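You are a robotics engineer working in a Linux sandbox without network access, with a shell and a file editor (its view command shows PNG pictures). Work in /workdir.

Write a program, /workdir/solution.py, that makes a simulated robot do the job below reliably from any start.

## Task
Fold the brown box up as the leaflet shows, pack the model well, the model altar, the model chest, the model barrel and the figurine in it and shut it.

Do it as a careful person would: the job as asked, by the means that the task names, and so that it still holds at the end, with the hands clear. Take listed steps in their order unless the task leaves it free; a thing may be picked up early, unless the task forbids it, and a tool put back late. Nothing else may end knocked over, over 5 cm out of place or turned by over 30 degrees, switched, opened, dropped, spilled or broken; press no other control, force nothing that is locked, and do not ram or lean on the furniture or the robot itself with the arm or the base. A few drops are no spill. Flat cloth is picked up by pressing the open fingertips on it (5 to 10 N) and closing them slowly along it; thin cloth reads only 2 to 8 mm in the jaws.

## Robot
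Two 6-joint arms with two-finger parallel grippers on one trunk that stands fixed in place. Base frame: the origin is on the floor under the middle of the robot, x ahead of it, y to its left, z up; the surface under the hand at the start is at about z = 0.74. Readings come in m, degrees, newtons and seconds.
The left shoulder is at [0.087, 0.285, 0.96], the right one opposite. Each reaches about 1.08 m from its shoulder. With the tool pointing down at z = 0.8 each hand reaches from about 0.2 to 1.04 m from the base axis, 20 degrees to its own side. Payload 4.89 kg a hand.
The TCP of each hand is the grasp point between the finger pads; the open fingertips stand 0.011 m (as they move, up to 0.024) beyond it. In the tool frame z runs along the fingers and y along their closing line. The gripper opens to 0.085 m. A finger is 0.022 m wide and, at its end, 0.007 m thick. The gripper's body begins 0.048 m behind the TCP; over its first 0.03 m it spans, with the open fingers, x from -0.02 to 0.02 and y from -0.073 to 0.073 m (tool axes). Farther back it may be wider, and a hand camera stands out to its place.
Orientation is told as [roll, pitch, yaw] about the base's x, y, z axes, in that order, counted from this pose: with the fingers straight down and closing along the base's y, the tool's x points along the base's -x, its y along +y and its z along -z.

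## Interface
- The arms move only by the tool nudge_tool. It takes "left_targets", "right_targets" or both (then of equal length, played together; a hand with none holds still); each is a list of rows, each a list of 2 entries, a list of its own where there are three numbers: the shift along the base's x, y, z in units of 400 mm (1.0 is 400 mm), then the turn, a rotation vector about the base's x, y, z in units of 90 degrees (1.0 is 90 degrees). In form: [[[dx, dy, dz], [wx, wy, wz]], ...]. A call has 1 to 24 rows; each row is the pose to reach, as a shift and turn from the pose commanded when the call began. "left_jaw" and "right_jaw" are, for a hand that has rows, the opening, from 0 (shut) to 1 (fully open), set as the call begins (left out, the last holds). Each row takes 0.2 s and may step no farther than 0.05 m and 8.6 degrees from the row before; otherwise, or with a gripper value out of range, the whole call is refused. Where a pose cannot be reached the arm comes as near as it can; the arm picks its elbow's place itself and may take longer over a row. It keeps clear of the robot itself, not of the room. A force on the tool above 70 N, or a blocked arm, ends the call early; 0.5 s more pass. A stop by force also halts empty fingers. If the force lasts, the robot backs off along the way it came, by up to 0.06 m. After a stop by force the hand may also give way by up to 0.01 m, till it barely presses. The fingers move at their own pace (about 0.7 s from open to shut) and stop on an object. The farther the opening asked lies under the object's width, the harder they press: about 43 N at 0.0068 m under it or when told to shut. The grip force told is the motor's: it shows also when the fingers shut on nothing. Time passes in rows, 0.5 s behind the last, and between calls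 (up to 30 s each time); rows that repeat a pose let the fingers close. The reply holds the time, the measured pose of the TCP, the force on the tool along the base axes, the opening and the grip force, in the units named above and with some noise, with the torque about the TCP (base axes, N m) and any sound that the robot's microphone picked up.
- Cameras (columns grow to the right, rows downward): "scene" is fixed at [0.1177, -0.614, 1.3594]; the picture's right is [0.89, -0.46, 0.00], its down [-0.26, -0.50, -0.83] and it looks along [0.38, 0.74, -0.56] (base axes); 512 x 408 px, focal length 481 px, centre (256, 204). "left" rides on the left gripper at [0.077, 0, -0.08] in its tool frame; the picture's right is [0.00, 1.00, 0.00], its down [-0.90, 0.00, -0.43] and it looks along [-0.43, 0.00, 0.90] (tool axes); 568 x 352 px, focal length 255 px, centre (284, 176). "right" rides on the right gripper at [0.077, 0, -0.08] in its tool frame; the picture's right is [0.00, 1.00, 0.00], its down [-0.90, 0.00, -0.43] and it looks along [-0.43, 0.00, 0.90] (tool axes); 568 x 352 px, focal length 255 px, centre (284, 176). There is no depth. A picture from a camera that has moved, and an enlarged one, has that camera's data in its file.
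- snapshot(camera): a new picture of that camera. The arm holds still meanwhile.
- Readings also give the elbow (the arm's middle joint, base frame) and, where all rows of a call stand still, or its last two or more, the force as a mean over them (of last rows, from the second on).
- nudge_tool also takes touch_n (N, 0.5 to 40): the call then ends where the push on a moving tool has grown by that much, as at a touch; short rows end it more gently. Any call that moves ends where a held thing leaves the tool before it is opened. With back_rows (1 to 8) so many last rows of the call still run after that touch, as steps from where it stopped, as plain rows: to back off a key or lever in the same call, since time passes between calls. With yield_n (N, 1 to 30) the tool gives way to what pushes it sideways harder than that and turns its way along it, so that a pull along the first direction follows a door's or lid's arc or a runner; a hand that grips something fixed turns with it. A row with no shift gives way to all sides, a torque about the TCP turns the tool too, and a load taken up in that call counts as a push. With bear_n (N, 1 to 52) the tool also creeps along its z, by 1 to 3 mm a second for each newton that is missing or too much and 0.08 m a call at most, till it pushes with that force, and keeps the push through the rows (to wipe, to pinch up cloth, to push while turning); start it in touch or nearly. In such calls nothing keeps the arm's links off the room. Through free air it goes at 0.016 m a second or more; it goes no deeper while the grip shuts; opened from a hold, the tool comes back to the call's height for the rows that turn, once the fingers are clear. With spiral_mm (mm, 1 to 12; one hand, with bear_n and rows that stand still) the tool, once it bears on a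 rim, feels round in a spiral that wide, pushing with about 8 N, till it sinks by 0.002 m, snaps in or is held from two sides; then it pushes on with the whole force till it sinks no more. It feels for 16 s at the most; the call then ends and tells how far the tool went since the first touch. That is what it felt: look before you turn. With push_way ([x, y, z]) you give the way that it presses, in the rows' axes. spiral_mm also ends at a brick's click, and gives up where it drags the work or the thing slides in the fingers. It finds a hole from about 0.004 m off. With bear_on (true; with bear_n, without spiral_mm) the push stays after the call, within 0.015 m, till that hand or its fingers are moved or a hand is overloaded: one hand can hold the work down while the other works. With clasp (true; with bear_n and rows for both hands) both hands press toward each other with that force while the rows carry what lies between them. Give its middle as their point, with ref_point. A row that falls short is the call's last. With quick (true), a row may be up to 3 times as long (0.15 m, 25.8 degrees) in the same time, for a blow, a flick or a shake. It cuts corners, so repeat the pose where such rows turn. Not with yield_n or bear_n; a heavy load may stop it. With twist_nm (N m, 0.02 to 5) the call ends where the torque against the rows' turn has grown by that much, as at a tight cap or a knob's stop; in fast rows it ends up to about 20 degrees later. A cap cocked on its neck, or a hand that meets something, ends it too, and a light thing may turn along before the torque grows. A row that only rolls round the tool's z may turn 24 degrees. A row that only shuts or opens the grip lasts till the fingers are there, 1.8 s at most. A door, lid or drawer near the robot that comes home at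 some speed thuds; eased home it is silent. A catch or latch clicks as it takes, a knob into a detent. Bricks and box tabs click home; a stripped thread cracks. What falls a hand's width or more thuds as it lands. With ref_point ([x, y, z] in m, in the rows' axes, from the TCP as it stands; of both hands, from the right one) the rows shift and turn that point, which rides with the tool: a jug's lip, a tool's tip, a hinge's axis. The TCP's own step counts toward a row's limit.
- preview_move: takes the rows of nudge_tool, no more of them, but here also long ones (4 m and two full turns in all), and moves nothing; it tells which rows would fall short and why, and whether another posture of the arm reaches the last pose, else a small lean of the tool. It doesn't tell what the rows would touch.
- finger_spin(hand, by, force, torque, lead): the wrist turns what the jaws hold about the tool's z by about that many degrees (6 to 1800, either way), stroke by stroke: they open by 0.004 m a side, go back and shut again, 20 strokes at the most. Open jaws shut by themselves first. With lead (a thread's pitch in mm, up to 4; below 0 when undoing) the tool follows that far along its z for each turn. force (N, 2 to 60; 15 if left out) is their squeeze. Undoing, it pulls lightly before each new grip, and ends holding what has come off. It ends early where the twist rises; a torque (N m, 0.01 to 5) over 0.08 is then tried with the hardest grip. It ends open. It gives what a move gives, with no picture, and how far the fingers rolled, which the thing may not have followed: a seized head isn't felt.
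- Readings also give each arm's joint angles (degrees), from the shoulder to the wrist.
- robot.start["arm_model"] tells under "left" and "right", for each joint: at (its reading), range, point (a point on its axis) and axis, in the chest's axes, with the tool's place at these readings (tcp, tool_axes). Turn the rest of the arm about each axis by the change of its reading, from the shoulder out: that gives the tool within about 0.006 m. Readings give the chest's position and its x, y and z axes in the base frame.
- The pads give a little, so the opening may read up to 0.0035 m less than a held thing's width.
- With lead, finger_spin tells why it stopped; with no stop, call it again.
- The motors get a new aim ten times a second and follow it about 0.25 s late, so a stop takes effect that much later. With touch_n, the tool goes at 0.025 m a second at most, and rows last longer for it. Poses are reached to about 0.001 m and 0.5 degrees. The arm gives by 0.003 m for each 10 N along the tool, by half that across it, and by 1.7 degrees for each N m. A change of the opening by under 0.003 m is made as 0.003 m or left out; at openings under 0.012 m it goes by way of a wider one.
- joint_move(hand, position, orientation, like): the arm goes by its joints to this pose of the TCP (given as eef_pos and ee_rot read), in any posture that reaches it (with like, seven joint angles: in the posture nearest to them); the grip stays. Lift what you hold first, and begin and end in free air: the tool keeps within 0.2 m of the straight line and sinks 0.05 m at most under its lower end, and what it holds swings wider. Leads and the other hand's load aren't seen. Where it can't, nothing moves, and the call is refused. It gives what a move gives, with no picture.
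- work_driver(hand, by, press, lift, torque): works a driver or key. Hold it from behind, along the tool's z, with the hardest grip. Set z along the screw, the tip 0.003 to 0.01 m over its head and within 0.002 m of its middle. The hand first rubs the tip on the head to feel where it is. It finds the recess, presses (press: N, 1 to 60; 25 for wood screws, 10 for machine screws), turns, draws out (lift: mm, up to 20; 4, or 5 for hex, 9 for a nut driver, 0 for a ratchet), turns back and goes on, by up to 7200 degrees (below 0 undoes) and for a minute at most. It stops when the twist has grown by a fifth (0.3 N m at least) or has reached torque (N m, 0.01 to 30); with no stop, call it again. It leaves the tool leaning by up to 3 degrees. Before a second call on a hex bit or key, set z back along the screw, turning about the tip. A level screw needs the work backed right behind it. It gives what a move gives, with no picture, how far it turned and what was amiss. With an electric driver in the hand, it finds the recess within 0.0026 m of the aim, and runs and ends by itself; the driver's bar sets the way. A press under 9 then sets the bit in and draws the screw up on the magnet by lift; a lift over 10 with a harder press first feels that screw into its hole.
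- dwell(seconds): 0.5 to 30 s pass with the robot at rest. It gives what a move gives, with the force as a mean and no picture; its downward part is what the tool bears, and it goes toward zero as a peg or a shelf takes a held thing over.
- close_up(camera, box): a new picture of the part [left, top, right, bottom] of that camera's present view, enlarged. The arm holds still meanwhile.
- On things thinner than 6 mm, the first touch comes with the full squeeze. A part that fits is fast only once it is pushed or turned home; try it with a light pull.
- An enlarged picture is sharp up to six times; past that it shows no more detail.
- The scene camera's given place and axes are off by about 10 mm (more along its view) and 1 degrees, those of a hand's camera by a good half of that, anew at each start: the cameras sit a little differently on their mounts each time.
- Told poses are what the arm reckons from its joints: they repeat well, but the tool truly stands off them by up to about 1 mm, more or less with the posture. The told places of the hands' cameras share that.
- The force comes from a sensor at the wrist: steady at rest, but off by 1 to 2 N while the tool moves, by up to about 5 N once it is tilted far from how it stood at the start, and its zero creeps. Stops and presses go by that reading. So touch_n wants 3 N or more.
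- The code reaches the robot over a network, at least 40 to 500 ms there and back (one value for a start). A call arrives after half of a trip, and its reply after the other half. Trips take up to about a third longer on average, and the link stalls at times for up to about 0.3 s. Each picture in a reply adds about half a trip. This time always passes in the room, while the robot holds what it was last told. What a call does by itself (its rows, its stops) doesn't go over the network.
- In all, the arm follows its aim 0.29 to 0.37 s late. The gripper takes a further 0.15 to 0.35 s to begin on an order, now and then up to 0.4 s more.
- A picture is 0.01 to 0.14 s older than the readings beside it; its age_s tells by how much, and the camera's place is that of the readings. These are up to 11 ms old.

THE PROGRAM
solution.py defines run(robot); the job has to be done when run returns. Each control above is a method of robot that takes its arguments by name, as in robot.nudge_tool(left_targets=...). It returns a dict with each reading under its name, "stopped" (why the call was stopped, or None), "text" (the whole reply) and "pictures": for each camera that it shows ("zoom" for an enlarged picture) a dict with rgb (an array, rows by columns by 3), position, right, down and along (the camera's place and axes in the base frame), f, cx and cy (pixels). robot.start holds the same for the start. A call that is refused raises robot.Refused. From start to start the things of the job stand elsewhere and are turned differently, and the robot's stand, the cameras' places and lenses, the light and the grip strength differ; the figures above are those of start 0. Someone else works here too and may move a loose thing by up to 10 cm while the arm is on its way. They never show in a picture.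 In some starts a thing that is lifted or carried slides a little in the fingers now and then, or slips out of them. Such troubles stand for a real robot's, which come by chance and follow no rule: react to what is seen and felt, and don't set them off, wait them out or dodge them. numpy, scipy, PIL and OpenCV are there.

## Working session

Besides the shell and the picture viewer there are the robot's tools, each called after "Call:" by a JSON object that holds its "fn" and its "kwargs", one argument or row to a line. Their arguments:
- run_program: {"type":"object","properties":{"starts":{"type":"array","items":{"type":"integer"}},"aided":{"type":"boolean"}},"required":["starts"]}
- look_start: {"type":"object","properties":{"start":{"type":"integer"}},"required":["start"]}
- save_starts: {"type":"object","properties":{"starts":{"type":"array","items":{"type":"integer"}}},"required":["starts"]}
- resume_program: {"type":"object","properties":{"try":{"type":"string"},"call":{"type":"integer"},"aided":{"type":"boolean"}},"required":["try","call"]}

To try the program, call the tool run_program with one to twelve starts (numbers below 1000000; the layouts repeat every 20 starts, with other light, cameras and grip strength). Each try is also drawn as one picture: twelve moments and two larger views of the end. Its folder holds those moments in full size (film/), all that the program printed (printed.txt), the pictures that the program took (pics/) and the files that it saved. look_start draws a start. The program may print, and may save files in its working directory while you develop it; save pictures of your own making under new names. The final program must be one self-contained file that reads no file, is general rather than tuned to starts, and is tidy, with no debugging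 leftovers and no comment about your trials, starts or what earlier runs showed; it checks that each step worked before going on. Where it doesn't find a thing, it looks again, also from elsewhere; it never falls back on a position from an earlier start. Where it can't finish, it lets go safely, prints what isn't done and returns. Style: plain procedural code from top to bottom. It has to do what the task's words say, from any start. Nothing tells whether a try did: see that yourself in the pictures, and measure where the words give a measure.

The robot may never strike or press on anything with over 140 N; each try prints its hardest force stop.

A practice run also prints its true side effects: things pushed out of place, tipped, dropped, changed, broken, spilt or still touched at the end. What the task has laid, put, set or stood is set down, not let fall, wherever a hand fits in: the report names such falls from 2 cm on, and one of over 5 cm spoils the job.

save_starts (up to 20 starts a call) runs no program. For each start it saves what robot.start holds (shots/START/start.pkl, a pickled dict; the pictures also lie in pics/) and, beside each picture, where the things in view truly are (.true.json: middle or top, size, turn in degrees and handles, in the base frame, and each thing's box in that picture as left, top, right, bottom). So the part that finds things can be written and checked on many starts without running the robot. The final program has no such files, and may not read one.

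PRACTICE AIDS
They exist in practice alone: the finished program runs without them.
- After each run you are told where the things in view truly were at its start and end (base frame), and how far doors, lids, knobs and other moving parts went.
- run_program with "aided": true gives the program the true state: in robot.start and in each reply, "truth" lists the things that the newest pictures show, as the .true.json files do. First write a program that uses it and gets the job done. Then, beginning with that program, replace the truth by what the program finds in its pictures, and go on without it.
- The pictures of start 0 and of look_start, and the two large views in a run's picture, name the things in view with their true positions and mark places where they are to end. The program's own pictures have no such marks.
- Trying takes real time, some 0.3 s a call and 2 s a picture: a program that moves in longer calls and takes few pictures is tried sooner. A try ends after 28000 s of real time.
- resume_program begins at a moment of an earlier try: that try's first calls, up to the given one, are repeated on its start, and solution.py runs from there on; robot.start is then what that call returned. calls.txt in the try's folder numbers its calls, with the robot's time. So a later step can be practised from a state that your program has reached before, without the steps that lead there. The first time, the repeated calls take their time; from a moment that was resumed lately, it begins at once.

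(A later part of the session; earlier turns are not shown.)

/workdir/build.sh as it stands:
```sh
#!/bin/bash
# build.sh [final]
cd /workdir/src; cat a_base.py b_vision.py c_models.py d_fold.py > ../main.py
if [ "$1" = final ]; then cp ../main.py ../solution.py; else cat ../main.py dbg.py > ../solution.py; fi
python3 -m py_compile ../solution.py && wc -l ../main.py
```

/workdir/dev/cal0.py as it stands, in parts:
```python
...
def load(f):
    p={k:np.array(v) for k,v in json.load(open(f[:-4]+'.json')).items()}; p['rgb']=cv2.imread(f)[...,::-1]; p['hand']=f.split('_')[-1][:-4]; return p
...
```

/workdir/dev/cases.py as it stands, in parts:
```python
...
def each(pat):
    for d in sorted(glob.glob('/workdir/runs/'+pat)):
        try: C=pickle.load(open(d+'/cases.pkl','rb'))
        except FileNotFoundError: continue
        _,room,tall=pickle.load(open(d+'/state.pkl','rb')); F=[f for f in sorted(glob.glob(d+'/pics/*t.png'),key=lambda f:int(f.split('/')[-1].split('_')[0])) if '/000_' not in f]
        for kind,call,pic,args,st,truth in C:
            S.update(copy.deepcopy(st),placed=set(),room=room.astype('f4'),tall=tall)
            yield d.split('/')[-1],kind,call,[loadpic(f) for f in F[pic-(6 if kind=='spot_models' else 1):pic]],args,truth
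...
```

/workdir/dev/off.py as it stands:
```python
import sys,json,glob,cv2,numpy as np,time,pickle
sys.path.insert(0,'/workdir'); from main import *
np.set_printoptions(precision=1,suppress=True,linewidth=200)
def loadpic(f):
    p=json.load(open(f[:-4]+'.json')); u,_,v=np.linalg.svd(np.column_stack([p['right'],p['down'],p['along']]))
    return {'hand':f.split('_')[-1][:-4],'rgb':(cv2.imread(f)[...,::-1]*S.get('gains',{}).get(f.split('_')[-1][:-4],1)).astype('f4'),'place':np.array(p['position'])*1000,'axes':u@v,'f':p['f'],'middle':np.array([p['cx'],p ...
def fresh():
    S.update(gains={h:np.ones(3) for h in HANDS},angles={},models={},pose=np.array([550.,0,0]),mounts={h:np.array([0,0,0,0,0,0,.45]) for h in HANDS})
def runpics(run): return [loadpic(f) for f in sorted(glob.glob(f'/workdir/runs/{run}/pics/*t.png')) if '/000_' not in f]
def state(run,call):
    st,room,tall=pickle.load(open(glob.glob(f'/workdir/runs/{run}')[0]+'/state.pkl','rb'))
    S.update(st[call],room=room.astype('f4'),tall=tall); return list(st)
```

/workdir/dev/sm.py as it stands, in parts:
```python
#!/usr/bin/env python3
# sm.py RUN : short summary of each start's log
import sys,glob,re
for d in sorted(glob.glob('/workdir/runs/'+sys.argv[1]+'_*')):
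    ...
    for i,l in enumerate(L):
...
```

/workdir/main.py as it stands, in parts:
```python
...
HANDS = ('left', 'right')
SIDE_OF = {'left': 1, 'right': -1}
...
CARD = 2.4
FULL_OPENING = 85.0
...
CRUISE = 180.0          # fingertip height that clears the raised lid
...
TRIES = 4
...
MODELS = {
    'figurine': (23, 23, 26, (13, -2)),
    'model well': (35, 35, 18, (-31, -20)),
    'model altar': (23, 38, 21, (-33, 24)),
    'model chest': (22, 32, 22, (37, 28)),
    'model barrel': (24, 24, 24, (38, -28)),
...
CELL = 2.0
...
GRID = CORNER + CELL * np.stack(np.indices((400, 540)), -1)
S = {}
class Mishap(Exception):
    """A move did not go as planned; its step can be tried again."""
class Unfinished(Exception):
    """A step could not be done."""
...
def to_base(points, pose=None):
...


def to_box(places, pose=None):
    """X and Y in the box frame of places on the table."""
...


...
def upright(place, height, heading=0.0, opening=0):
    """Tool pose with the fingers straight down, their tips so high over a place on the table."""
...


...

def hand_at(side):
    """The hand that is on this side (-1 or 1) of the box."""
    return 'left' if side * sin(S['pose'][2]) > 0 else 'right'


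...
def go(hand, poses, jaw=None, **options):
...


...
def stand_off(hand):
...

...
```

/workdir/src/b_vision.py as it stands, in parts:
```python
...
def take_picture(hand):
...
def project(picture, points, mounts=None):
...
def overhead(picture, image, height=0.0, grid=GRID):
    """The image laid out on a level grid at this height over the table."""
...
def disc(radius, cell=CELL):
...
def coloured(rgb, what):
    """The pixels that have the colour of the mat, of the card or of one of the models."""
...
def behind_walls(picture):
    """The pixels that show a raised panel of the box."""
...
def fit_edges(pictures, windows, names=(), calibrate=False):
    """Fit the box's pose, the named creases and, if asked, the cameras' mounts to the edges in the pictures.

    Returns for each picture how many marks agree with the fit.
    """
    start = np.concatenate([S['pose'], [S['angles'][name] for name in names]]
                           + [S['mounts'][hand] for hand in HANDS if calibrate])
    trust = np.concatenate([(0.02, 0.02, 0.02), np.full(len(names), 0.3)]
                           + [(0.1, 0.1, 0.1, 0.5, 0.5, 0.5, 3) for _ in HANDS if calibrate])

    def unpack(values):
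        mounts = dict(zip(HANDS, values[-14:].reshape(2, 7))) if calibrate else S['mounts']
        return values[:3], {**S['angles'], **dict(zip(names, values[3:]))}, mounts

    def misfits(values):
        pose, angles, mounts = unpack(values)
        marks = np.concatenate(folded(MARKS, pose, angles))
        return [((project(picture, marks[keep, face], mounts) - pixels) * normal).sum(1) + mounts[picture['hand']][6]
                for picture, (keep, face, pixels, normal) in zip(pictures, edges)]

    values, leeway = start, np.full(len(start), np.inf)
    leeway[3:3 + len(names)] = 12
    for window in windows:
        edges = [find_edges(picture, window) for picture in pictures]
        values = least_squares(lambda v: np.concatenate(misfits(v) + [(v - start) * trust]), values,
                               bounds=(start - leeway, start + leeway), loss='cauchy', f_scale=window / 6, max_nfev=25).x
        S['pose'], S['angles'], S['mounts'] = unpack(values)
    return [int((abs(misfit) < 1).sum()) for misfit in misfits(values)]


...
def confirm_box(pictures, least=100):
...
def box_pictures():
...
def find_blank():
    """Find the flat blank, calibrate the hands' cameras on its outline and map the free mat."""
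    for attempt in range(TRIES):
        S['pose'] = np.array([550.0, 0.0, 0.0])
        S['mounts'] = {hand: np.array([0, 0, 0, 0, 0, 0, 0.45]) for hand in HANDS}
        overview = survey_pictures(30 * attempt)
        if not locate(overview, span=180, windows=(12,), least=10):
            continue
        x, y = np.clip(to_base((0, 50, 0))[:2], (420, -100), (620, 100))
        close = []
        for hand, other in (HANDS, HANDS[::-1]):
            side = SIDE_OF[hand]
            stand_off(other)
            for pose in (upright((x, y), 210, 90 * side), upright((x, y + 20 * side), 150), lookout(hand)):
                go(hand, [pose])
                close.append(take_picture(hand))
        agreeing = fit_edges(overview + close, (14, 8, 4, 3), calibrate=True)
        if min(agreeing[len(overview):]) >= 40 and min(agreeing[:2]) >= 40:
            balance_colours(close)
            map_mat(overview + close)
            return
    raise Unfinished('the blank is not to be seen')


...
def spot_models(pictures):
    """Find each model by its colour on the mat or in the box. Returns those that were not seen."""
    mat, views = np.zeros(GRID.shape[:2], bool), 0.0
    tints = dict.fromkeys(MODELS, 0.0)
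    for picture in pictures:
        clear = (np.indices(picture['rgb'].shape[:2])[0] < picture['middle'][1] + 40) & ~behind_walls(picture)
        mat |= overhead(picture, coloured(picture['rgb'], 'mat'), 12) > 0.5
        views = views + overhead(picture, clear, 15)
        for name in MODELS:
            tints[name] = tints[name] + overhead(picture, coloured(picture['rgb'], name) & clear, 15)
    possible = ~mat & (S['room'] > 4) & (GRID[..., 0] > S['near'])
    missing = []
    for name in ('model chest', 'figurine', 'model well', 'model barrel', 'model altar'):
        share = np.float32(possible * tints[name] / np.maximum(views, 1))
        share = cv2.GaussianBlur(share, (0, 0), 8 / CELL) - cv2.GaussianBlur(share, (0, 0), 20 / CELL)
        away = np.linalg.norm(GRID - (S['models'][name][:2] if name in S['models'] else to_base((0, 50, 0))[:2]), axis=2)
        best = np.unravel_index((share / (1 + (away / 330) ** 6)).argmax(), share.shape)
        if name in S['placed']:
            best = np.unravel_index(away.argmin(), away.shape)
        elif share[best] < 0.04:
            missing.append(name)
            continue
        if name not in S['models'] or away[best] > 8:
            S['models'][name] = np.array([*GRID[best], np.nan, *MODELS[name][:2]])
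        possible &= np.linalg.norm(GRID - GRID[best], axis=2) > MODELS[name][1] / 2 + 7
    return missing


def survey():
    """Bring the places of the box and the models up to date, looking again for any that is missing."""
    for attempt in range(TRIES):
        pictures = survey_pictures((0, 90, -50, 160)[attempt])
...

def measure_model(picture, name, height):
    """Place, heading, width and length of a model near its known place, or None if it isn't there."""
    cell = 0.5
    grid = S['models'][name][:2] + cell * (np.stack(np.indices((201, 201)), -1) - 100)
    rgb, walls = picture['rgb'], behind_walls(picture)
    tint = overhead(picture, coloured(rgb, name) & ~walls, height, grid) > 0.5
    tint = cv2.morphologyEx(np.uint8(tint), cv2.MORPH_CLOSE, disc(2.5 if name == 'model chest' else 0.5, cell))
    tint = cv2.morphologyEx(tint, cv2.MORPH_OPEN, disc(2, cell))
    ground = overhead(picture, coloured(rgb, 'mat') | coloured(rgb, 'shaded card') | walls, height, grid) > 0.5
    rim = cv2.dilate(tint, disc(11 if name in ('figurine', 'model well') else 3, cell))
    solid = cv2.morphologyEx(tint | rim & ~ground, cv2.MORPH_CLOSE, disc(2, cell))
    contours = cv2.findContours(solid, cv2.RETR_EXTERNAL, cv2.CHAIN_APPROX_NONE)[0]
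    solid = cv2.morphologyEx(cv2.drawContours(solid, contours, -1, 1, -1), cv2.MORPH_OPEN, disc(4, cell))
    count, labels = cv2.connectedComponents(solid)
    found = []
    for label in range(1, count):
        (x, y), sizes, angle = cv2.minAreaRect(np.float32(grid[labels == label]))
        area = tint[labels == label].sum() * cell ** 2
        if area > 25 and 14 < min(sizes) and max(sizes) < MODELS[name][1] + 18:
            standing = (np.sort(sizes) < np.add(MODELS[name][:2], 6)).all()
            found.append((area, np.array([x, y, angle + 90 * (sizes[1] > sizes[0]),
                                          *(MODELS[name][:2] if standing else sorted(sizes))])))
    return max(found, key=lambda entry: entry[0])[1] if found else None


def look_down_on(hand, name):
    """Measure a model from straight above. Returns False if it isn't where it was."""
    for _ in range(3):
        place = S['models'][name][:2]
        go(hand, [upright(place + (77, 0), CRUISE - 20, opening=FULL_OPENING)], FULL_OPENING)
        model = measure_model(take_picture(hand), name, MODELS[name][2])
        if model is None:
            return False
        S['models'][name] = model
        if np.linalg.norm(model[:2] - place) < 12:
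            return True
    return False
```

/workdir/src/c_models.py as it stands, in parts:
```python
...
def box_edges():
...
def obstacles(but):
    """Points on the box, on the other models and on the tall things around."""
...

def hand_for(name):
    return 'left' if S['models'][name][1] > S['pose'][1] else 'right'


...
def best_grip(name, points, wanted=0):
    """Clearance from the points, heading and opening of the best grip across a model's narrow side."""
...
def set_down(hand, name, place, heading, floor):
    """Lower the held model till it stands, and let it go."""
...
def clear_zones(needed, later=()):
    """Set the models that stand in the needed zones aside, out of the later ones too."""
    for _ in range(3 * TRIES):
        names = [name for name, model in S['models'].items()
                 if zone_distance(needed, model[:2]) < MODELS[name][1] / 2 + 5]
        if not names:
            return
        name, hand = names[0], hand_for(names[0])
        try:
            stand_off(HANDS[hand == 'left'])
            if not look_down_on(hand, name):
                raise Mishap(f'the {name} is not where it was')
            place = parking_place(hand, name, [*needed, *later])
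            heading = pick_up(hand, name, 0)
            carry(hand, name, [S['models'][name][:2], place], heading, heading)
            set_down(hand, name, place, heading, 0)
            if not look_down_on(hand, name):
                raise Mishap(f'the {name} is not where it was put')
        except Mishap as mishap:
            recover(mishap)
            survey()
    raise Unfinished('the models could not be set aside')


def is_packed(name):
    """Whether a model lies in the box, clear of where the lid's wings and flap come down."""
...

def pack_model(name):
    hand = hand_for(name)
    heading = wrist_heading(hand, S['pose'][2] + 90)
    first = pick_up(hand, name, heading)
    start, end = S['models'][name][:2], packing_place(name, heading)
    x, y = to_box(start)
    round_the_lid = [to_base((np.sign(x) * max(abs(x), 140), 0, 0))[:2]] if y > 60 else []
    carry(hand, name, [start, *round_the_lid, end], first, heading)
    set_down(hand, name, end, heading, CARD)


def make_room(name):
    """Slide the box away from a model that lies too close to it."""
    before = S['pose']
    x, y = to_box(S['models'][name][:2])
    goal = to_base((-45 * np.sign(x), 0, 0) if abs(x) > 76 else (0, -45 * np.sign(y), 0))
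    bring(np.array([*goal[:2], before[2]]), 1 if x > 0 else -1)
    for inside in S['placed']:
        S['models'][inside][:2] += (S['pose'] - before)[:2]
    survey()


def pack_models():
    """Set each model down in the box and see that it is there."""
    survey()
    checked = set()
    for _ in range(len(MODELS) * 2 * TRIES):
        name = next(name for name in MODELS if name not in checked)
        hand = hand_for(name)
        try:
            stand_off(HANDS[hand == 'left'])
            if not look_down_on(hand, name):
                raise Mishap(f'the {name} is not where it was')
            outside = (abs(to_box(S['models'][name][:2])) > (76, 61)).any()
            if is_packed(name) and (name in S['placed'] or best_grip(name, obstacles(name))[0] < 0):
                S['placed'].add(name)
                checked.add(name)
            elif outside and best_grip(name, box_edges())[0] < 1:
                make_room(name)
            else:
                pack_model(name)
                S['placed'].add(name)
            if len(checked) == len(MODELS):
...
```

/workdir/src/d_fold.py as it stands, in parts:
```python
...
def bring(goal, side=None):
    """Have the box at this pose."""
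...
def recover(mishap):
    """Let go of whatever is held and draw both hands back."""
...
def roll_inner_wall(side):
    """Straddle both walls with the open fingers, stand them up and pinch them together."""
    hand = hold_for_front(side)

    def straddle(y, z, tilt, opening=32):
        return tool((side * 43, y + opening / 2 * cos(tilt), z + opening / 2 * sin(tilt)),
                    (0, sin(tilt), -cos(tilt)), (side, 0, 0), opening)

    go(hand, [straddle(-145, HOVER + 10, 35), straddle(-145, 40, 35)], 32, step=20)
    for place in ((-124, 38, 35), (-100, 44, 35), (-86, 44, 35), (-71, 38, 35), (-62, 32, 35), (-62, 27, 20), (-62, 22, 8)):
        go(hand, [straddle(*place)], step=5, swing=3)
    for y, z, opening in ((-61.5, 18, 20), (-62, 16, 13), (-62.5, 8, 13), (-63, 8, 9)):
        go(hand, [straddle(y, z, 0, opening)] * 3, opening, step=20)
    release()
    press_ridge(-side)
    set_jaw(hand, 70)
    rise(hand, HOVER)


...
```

```bash
cd /workdir && python3 dev/sm.py 044 | grep -v "altar is not where" ; grep -n -E '^(MEASURE|MISHAP|MODELS)' runs/044_start15/log.txt | sed -e 's/array//g' | cut -c1-260 | sed -n '3,36p'
```

```text
== 044_start10 The box is folded, packed and shut.
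PLAN (array([540., -68., -90.]), array([532., -68., -90.]), array([532., -68., -90.])) 
END pose [532.9 -74.7 real 640
== 044_start11 The box is folded, packed and shut.
PLAN (array([560.,   0., -90.]), array([532.,   0., -90.]), array([532.,   0., -90.])) 
END pose [533.2 real 476
== 044_start14 The box is folded, packed and shut.
PLAN (array([488.,   4., -90.]), array([484.,   4., -90.]), array([484.,   4., -90.])) 
END pose [488.6 real 572
== 044_start15 Stopped, as the models could not all be packed. Not done: pack the models, shut the box.
PLAN (array([588., -12., -90.]), array([540., -12., -90.]), array([540., -12., -90.])) 
MISHAP 695 the models could not all be packed <<  695 t1373 rise<set_down r(35.2 28.4 179.9) F(1 1 -1) o31.9
END pose [541.2 -10.7 -90.1] ls:90 rs:90/89 rfe:90/90 rbe:90/88 lfe:90 lbe:90 fw:90 wt:90/82 iw:90 rlw:90/89 llw:92/85 lf:62/62 bw:42/43 true [542. -10.] -90.0 real 598
== 044_start9 The box is folded, packed and shut.
PLAN (array([488., -68., -90.]), array([468., -68., -90.]), array([472., -68., -90.])) 
PARK figurine [602.  88.] 
END pose [471.7 -73. real 523
279:MODELS []  chest[ 492. -244.]e[-2.  1.] figurine[692. 176.]e[-2. -2.] well[ 630. -248.]e[-2.  0.] barrel[630. 174.]e[ 0. -1.] altar[770. 134.]e[ 2. -1.]
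369:MODELS []  chest[ 492. -244.]e[-2.  1.] figurine[692. 176.]e[-2. -2.] well[ 630. -248.]e[-2.  0.] barrel[630. 174.]e[ 0. -1.] altar[770. 134.]e[ 2. -1.]
372:MEASURE 412 pic 81 figurine [693.1 177.   18.4  23.   23. ] [(([694., 178., 753.]), 172.0, 0)]
375:MEASURE 415 pic 82 figurine [690.1 177.3 180.   23.   23. ] [(([694., 178., 753.]), 172.0, 0)]
391:MEASURE 431 pic 83 figurine [538.5 -22.6  45.   23.   23. ] [(([540., -23., 755.]), 172.0, 0)]
394:MEASURE 434 pic 84 model well [ 630.2 -248.2   90.    35.    35. ] [(([ 632., -248.,  749.]), -12.0, 0)]
397:MEASURE 437 pic 85 model well [ 631.8 -249.   135.    37.1   42.1] [(([ 632., -248.,  749.]), -12.0, 0)]
410:MEASURE 450 pic 86 model well [523.3  23.5  10.6  35.   35. ] [(([524.,  24., 751.]), 19.0, 0)]
413:MEASURE 453 pic 87 model altar [767.7 134.4 102.3  23.   38. ] [(([768., 135., 750.]), 102.0, 0)]
416:MEASURE 456 pic 88 model altar [768.3 130.4 101.7  25.9  44.1] [(([768., 135., 750.]), 102.0, 0)]
429:MEASURE 469 pic 89 model altar None [(([565.,  24., 753.]), 180.0, 0)]
430:MISHAP 469 the model altar is not where it was
437:MODELS []  chest[ 492. -244.]e[-2.  1.] figurine[538.5 -22.6]e[-1.5  0.4] well[523.3  23.5]e[-0.7 -0.5] barrel[630. 174.]e[ 0. -1.] altar[565.1  23.4]e[ 0.1 -0.6]
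440:MEASURE 483 pic 96 figurine [538.3 -22.5  45.   23.   23. ] [(([540., -23., 755.]), 172.0, 0)]
443:MEASURE 486 pic 97 model well [523.9  22.9  63.4  35.   35. ] [(([524.,  24., 751.]), 19.0, 0)]
446:MEASURE 489 pic 98 model altar None [(([565.,  24., 753.]), 180.0, 0)]
447:MISHAP 489 the model altar is not where it was
453:MODELS []  chest[ 492. -244.]e[-2.  1.] figurine[538.3 -22.5]e[-1.7  0.5] well[523.9  22.9]e[-0.1 -1.1] barrel[630. 174.]e[ 0. -1.] altar[565.1  23.4]e[ 0.1 -0.6]
456:MEASURE 502 pic 105 figurine [538.6 -23.   45.   23.   23. ] [(([540., -23., 755.]), 172.0, 0)]
459:MEASURE 505 pic 106 model well [523.7  22.9  45.   35.   35. ] [(([524.,  24., 751.]), 19.0, 0)]
462:MEASURE 508 pic 107 model altar None [(([565.,  24., 753.]), 180.0, 0)]
463:MISHAP 508 the model altar is not where it was
469:MODELS []  chest[ 492. -244.]e[-2.  1.] figurine[538.6 -23. ]e[-1.4  0. ] well[523.7  22.9]e[-0.3 -1.1] barrel[630. 174.]e[ 0. -1.] altar[565.1  23.4]e[ 0.1 -0.6]
472:MEASURE 521 pic 114 figurine [538.6 -23.   45.   23.   23. ] [(([540., -23., 755.]), 172.0, 0)]
475:MEASURE 524 pic 115 model well [523.7  23.   53.1  35.   35. ] [(([524.,  24., 751.]), 19.0, 0)]
478:MEASURE 527 pic 116 model altar None [(([565.,  24., 753.]), 180.0, 0)]
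479:MISHAP 527 the model altar is not where it was
485:MODELS []  chest[ 492. -244.]e[-2.  1.] figurine[538.6 -23. ]e[-1.4  0. ] well[523.7  23. ]e[-0.3 -1. ] barrel[630. 174.]e[ 0. -1.] altar[565.1  23.4]e[ 0.1 -0.6]
488:MEASURE 540 pic 123 figurine [538.5 -22.8  45.   23.   23. ] [(([540., -23., 755.]), 172.0, 0)]
491:MEASURE 543 pic 124 model well [523.4  23.1  45.   35.   35. ] [(([524.,  24., 751.]), 19.0, 0)]
494:MEASURE 546 pic 125 model altar None [(([565.,  24., 753.]), 180.0, 0)]
495:MISHAP 546 the model altar is not where it was
501:MODELS []  chest[ 492. -244.]e[-2.  1.] figurine[538.5 -22.8]e[-1.5  0.2] well[523.4  23.1]e[-0.6 -0.9] barrel[630. 174.]e[ 0. -1.] altar[565.1  23.4]e[ 0.1 -0.6]
504:MEASURE 559 pic 132 figurine [538.5 -22.6  45.   23.   23. ] [(([540., -23., 755.]), 172.0, 0)]
```

```bash
cd /workdir && cat dev/cases.py; cat > /tmp/v.py <<'EOF'
import sys; sys.path.insert(0,'/workdir/dev'); from off import *
run='044_start15'; state(run,pickle.load(open(f'runs/{run}/state.pkl','rb'))[0].keys().__iter__().__next__())
C=pickle.load(open(f'runs/{run}/cases.pkl','rb'))
c=[c for c in C if c[0]=='measure_model' and c[1]==469][0]; S.update(c[4])
fs=[f for f in sorted(glob.glob(f'/workdir/runs/{run}/pics/*t.png')) if '/000_' not in f]
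p=loadpic(fs[c[2]-1]); print(p['file'])
rgb=p['rgb']; u=project(p,np.array([565,24,761.])).astype(int)
crop=lambda a: cv2.resize(np.uint8(np.clip(a,0,255))[max(u[1]-60,0):u[1]+70,u[0]-75:u[0]+75],None,fx=3,fy=3,interpolation=cv2.INTER_NEAREST)
m=np.dstack([coloured(rgb,'model altar'),coloured(rgb,'shaded card'),behind_walls(p)])*255
cv2.imwrite('/tmp/a.png',np.hstack([crop(rgb)[...,::-1],crop(m)[...,::-1]]))
for dy in range(-24,25,8): print([rgb[u[1]+dy,u[0]+dx].astype(int).tolist() for dx in (-12,-6,0,6,12)])
EOF
python3 /tmp/v.py
```

```text
# cases.py RUNGLOB : replay measure_model / spot_models offline and list those that are off
import sys; sys.path.insert(0,'/workdir/dev')
from off import *
import copy
def each(pat):
    for d in sorted(glob.glob('/workdir/runs/'+pat)):
        try: C=pickle.load(open(d+'/cases.pkl','rb'))
        except FileNotFoundError: continue
        _,room,tall=pickle.load(open(d+'/state.pkl','rb')); F=[f for f in sorted(glob.glob(d+'/pics/*t.png'),key=lambda f:int(f.split('/')[-1].split('_')[0])) if '/000_' not in f]
        for kind,call,pic,args,st,truth in C:
            S.update(copy.deepcopy(st),placed=set(),room=room.astype('f4'),tall=tall)
            yield d.split('/')[-1],kind,call,[loadpic(f) for f in F[pic-(6 if kind=='spot_models' else 1):pic]],args,truth
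if __name__=='__main__':
    E={}
    for d,kind,call,P,args,truth in each(sys.argv[1]):
        if kind=='measure_model':
            n=args[0]; r=measure_model(P[0],*args); t=truth.get(n); top=args[1]==MODELS[n][2]
            e=None if r is None or t is None else np.linalg.norm(r[:2]-np.array(t['centre'][:2])*1000)
            if e is not None: E.setdefault((n,top),[]).append(e)
            if e is None or e>(3 if top else 7) or top and not np.allclose(r[3:],MODELS[n][:2]): print(d,call,n,'top' if top else 'check',P[0]['file'][-14:],r,t and (np.array(t['centre'])*1000,t['yaw'],t['tilt']),'aim',S['models'][n][:2])
        elif 's' in sys.argv[2:]:
            miss=spot_models(P)
            bad=[(n,S['models'][n][:2],np.array(t['centre'][:2])*1000) for n,t in truth.items() if n not in miss and np.linalg.norm(S['models'][n][:2]-np.array(t['centre'][:2])*1000)>8]
            if miss or bad: print(d,call,'SPOT',miss,bad)
    for k,v in sorted(E.items()): print(k,len(v),np.round([np.mean(v),np.max(v)],1))
/workdir/runs/044_start15/pics/524_left.png
[[216, 214, 206], [213, 207, 202], [211, 207, 200], [203, 200, 193], [202, 198, 193]]
[[219, 215, 209], [209, 203, 198], [214, 212, 205], [204, 201, 193], [204, 199, 194]]
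[[213, 211, 204], [200, 194, 190], [207, 204, 196], [212, 207, 201], [199, 194, 189]]
[[207, 203, 197], [209, 204, 198], [206, 202, 194], [204, 200, 194], [199, 196, 190]]
[[204, 201, 194], [201, 199, 189], [205, 203, 193], [201, 197, 190], [193, 190, 184]]
[[207, 200, 194], [199, 195, 189], [203, 198, 191], [192, 187, 182], [184, 180, 173]]
[[210, 203, 189], [203, 194, 185], [207, 202, 193], [202, 194, 186], [193, 185, 176]]
```

View /tmp/a.png

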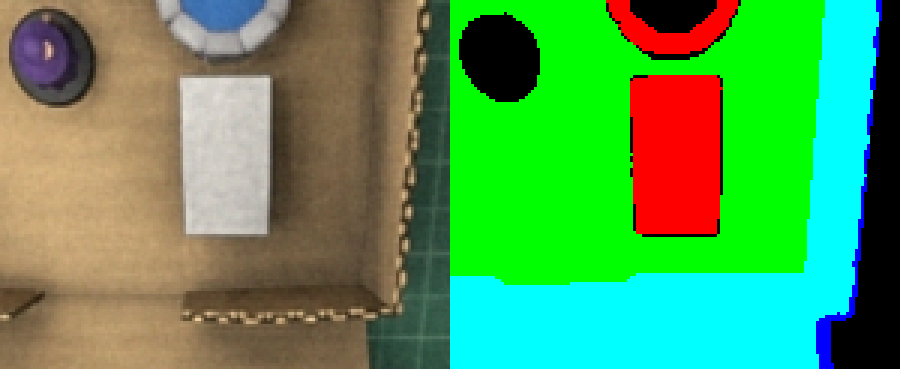

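```bash
cd /workdir && cat > /tmp/e.py <<'EOF'
import sys; sys.path.insert(0,'/workdir/dev'); from ed import *
fn('measure_model','''
def measure_model(picture, name, height):
    """Place, heading, width and length of a model near its known place, or None if it isn't there."""
    cell = 0.5
    grid = S['models'][name][:2] + cell * (np.stack(np.indices((201, 201)), -1) - 100)

    def seen(mask):
        return np.uint8(overhead(picture, mask, height, grid) > 0.5)

    def shape(mask, operation, radius):
        return cv2.morphologyEx(mask, operation, disc(radius, cell))

    rgb = picture['rgb']
    foreign = seen(behind_walls(picture))
    if name != 'model well':
        # The well's rim is as grey as the altar, so it is told by the water within.
        foreign |= shape(shape(seen(coloured(rgb, 'model well')), cv2.MORPH_OPEN, 3), cv2.MORPH_DILATE, 8)
    tint = shape(seen(coloured(rgb, name)) & ~foreign, cv2.MORPH_CLOSE, 2.5 if name == 'model chest' else 0.5)
    tint = shape(tint, cv2.MORPH_OPEN, 2)
    ground = seen(coloured(rgb, 'mat') | coloured(rgb, 'shaded card')) | foreign
    rim = shape(tint, cv2.MORPH_DILATE, 11 if name in ('figurine', 'model well') else 3)
    solid = shape(tint | rim & ~ground, cv2.MORPH_CLOSE, 2)
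    contours = cv2.findContours(solid, cv2.RETR_EXTERNAL, cv2.CHAIN_APPROX_NONE)[0]
    count, labels = cv2.connectedComponents(shape(cv2.drawContours(solid, contours, -1, 1, -1), cv2.MORPH_OPEN, 4))
    found = []
    for label in range(1, count):
        (x, y), sizes, angle = cv2.minAreaRect(np.float32(grid[labels == label]))
        area = tint[labels == label].sum() * cell ** 2
        if area > 25 and 14 < min(sizes) and max(sizes) < MODELS[name][1] + 18:
            standing = (np.sort(sizes) < np.add(MODELS[name][:2], 6)).all()
            found.append((area, np.array([x, y, angle + 90 * (sizes[1] > sizes[0]),
                                          *(MODELS[name][:2] if standing else sorted(sizes))])))
    return max(found, key=lambda entry: entry[0])[1] if found else None
''')
rep('''        share = np.float32(possible * tints[name] / np.maximum(views, 1))
        share = cv2.GaussianBlur(share, (0, 0), 8 / CELL) - cv2.GaussianBlur(share, (0, 0), 20 / CELL)
        away = np.linalg.norm(GRID - (S['models'][name][:2] if name in S['models'] else to_base((0, 50, 0))[:2]), axis=2)
        best = np.unravel_index((share / (1 + (away / 330) ** 6)).argmax(), share.shape)
        if name in S['placed']:
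            best = np.unravel_index(away.argmin(), away.shape)
        elif share[best] < 0.04:
            missing.append(name)
            continue
        if name not in S['models'] or away[best] > 8:
            S['models'][name] = np.array([*GRID[best], np.nan, *MODELS[name][:2]])
        possible &= np.linalg.norm(GRID - GRID[best], axis=2) > MODELS[name][1] / 2 + 7
    return missing''','''        if name in S['placed']:
            S['models'][name][:2] = to_base((*S['placed'][name], 0))[:2]
        else:
            share = np.float32(possible * tints[name] / np.maximum(views, 1))
            share = cv2.GaussianBlur(share, (0, 0), 8 / CELL) - cv2.GaussianBlur(share, (0, 0), 20 / CELL)
            away = np.linalg.norm(GRID - S['models'].get(name, to_base((0, 50, 0)))[:2], axis=2)
            best = np.unravel_index((share / (1 + (away / 330) ** 6)).argmax(), share.shape)
            if share[best] < 0.04:
                missing.append(name)
                continue
            if name not in S['models'] or away[best] > 8:
                S['models'][name] = np.array([*GRID[best], np.nan, *MODELS[name][:2]])
        possible &= np.linalg.norm(GRID - S['models'][name][:2], axis=2) > MODELS[name][1] / 2 + 7
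    return missing''')
rep('''def pack_model(name):
    hand = hand_for(name)
    heading''','''def put_in_box(hand, name):
    heading''')
rep('''    set_down(hand, name, end, heading, CARD)
''','''    set_down(hand, name, end, heading, CARD)
    S['placed'][name] = to_box(end)
''')
fn('make_room','''
def make_room(name):
    """Slide the box away from a model that lies too close to it."""
    x, y = to_box(S['models'][name][:2])
    goal = to_base((-45 * np.sign(x), 0, 0) if abs(x) > 76 else (0, -45 * np.sign(y), 0))
    bring(np.array([*goal[:2], S['pose'][2]]), 1 if x > 0 else -1)
    survey()


def pack_model(name):
    """Set a model down in the box and see that it is there."""
    for _ in range(TRIES):
        hand = find_from_above(name)
        place = to_box(S['models'][name][:2])
        if is_packed(name) and (name in S['placed'] or best_grip(name, obstacles(name))[0] < 0):
            S['placed'][name] = place
            return
        if (abs(place) > (76, 61)).any() and best_grip(name, box_edges())[0] < 1:
            make_room(name)
        else:
            put_in_box(hand, name)
    raise Mishap(f'the {name} does not stay in its place')
''')
fn('pack_models','''
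def pack_models():
    for _ in range(4 * TRIES):
        survey()
        try:
            for name in MODELS:
                pack_model(name)
            confirm_box(box_pictures())
            return
        except Mishap as mishap:
            recover(mishap)
    raise Unfinished('the models could not all be packed')
''')
fn('look_down_on','''
def find_from_above(name):
    """Measure a model from straight above, with the nearer hand. Returns that hand."""
    hand = 'left' if S['models'][name][1] > S['pose'][1] else 'right'
    stand_off(other_hand(hand))
    for _ in range(3):
        place = S['models'][name][:2]
        go(hand, [upright(place + (77, 0), CRUISE - 20, opening=FULL_OPENING)], FULL_OPENING)
        model = measure_model(take_picture(hand), name, MODELS[name][2])
        if model is None:
            break
        S['models'][name] = model
        if np.linalg.norm(model[:2] - place) < 12:
            return hand
    S['placed'].pop(name, None)
    raise Mishap(f'the {name} is not where it was')
''')
fn('hand_for','')
rep('''def put_in_box(hand, name):
''','''def put_in_box(hand, name):
    S['placed'].pop(name, None)
''')
rep('''        name, hand = names[0], hand_for(names[0])
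        try:
            stand_off(HANDS[hand == 'left'])
            if not look_down_on(hand, name):
                raise Mishap(f'the {name} is not where it was')
            place''','''        name = names[0]
        try:
            hand = find_from_above(name)
            place''')
rep('''            if not look_down_on(hand, name):
                raise Mishap(f'the {name} is not where it was put')
''','''            find_from_above(name)
''')
rep("stand_off(HANDS[hand == 'left'])","stand_off(other_hand(hand))")
rep('''def hand_at(side):''','''def other_hand(hand):
    return 'right' if hand == 'left' else 'left'


def hand_at(side):''')
rep('''        for hand, other in (HANDS, HANDS[::-1]):
            side = SIDE_OF[hand]
            stand_off(other)
''','''        for hand, side in SIDE_OF.items():
            stand_off(other_hand(hand))
''')
rep("placed=set()","placed={}")
rep('''                               bounds=(start - leeway, start + leeway), loss='cauchy', f_scale=window / 6, max_nfev=25).x''',
'''                               bounds=(start - leeway, start + leeway), loss='cauchy', f_scale=window / 6,
                               max_nfev=25).x''')
rep('''    for place in ((-124, 38, 35), (-100, 44, 35), (-86, 44, 35), (-71, 38, 35), (-62, 32, 35), (-62, 27, 20), (-62, 22, 8)):''',
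'''    for place in ((-124, 38, 35), (-100, 44, 35), (-86, 44, 35), (-71, 38, 35), (-62, 32, 35), (-62, 27, 20),
                  (-62, 22, 8)):''')
EOF
python3 /tmp/e.py && ./build.sh && sed -i 's/placed=set()/placed={}/' dev/cases.py && python3 dev/cases.py '04[234]*' s | cut -c1-220
```

```text
1423 ../main.py
042_start0 404 model well top /455_right.png [604.8  14.3  53.1  35.   35. ] (array([602.,  16., 751.]), 63.0, 0) aim [603.9  16. ]
042_start3 485 model altar check s/539_left.png [698.5  72.1 108.4  23.   38. ] (array([702.,  51., 750.]), -71.0, 0) aim [695.8 108.5]
042_start8 459 model chest top /514_right.png [ 568.4 -104.8   93.    22.    32. ] (array([ 567., -102.,  753.]), -90.0, 0) aim [ 567.1 -102.2]
043_start6 380 model well top s/429_left.png [509.7 -30.7   3.6  35.   35. ] (array([512., -33., 751.]), 82.0, 0) aim [511.3 -32.1]
044_start11 347 figurine top s/396_left.png [627.5 255.8 180.   23.   23. ] (array([631., 255., 753.]), -120.0, 0) aim [628. 254.]
044_start11 350 figurine check s/399_left.png [624.2 257.1  21.3  23.   23. ] (array([631., 255., 753.]), -120.0, 0) aim [627.5 255.8]
044_start15 508 model altar top s/564_left.png None (array([565.,  24., 753.]), 180.0, 0) aim [565.1  23.4]
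044_start15 679 model altar top s/738_left.png [556.3  22.9 180.   28.   54.5] (array([565.,  24., 753.]), 180.0, 0) aim [565.1  23.4]
044_start9 471 model chest top /526_right.png [ 494.1 -102.8  180.    22.    32. ] (array([ 498., -103.,  753.]), 0.0, 0) aim [ 496.4 -102.6]
('figurine', False) 22 [3.9 7.1]
('figurine', True) 53 [1.3 3.6]
('model altar', False) 17 [ 5.  21.4]
('model altar', True) 45 [1.2 8.8]
('model barrel', False) 17 [4.4 6.9]
('model barrel', True) 34 [1.2 2.5]
('model chest', False) 18 [2.  3.8]
('model chest', True) 35 [1.5 3.9]
('model well', False) 19 [2.2 4. ]
('model well', True) 49 [1.3 3.3]
```

```bash
cd /workdir && cat > /tmp/v.py <<'EOF'
import sys; sys.path.insert(0,'/workdir/dev'); from cases import *
rows=[]
for d,kind,call,P,args,truth in each('044_start15'):
    if kind=='measure_model' and call in (508,679,489):
        p=P[0]; grid=S['models'][args[0]][:2]+.5*(np.stack(np.indices((201,201)),-1)-100); rgb=p['rgb']
        im=overhead(p,rgb,21,grid); seen=lambda m: np.uint8(overhead(p,m,21,grid)>.5)
        w=seen(coloured(rgb,'model well')); wd=cv2.dilate(cv2.morphologyEx(w,cv2.MORPH_OPEN,disc(3,.5)),disc(8,.5))
        m=np.dstack([seen(coloured(rgb,'model altar'))*255,seen(coloured(rgb,'shaded card'))*120,wd*255])
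        rows.append(np.vstack([np.uint8(np.clip(im,0,255)),m]))
cv2.imwrite('/tmp/a.png',cv2.resize(np.hstack(rows)[...,::-1],None,fx=1.5,fy=1.5))
EOF
python3 /tmp/v.py
```

```text
(no output)
```

View /tmp/a.png

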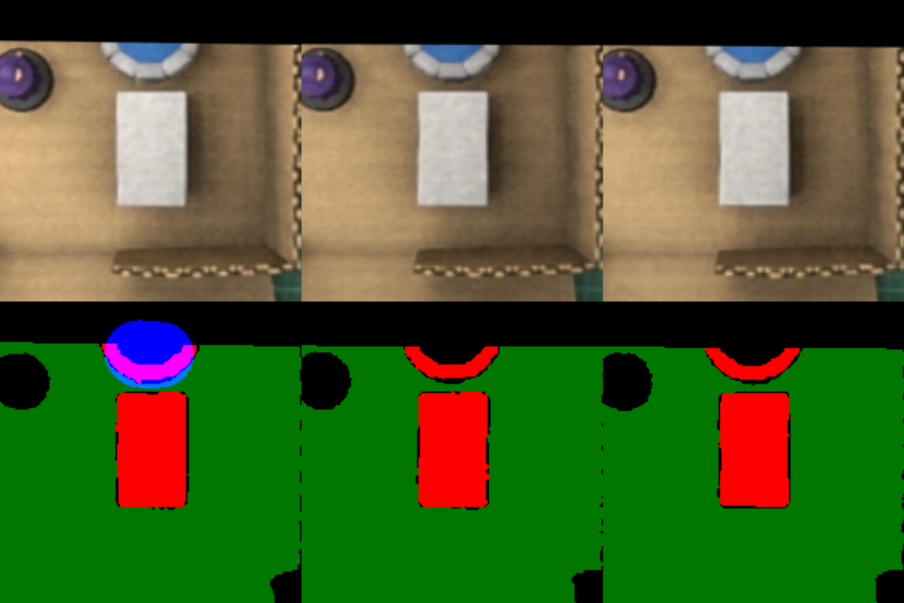

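```bash
cd /workdir && cat > /tmp/e.py <<'EOF'
import sys; sys.path.insert(0,'/workdir/dev'); from ed import *
rep("cv2.MORPH_OPEN, 3), cv2.MORPH_DILATE, 8)","cv2.MORPH_OPEN, 1.5), cv2.MORPH_DILATE, 8)")
rep("    tint = shape(tint, cv2.MORPH_OPEN, 2)\n","    tint = shape(tint, cv2.MORPH_OPEN, 4 if name == 'model altar' else 2)\n")
rep("upright(place + (77, 0), CRUISE - 20","upright(place + (66, 0), CRUISE - 20")
EOF
python3 /tmp/e.py && ./build.sh && python3 dev/cases.py '04[234]*' | cut -c1-220 | grep -v ' top /'
```

```text
1423 ../main.py
042_start3 485 model altar check s/539_left.png [698.5  72.1 108.4  23.   38. ] (array([702.,  51., 750.]), -71.0, 0) aim [695.8 108.5]
043_start6 380 model well top s/429_left.png [509.7 -30.7   3.6  35.   35. ] (array([512., -33., 751.]), 82.0, 0) aim [511.3 -32.1]
044_start11 347 figurine top s/396_left.png [627.5 255.8 180.   23.   23. ] (array([631., 255., 753.]), -120.0, 0) aim [628. 254.]
044_start11 350 figurine check s/399_left.png [624.2 257.1  21.3  23.   23. ] (array([631., 255., 753.]), -120.0, 0) aim [627.5 255.8]
('figurine', False) 22 [3.9 7.1]
('figurine', True) 53 [1.3 3.6]
('model altar', False) 17 [ 5.  21.4]
('model altar', True) 46 [1.  2.9]
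('model barrel', False) 17 [4.4 6.9]
('model barrel', True) 34 [1.2 2.5]
('model chest', False) 18 [2.  3.8]
('model chest', True) 35 [1.5 3.9]
('model well', False) 19 [2.2 4. ]
('model well', True) 49 [1.3 3.3]
```

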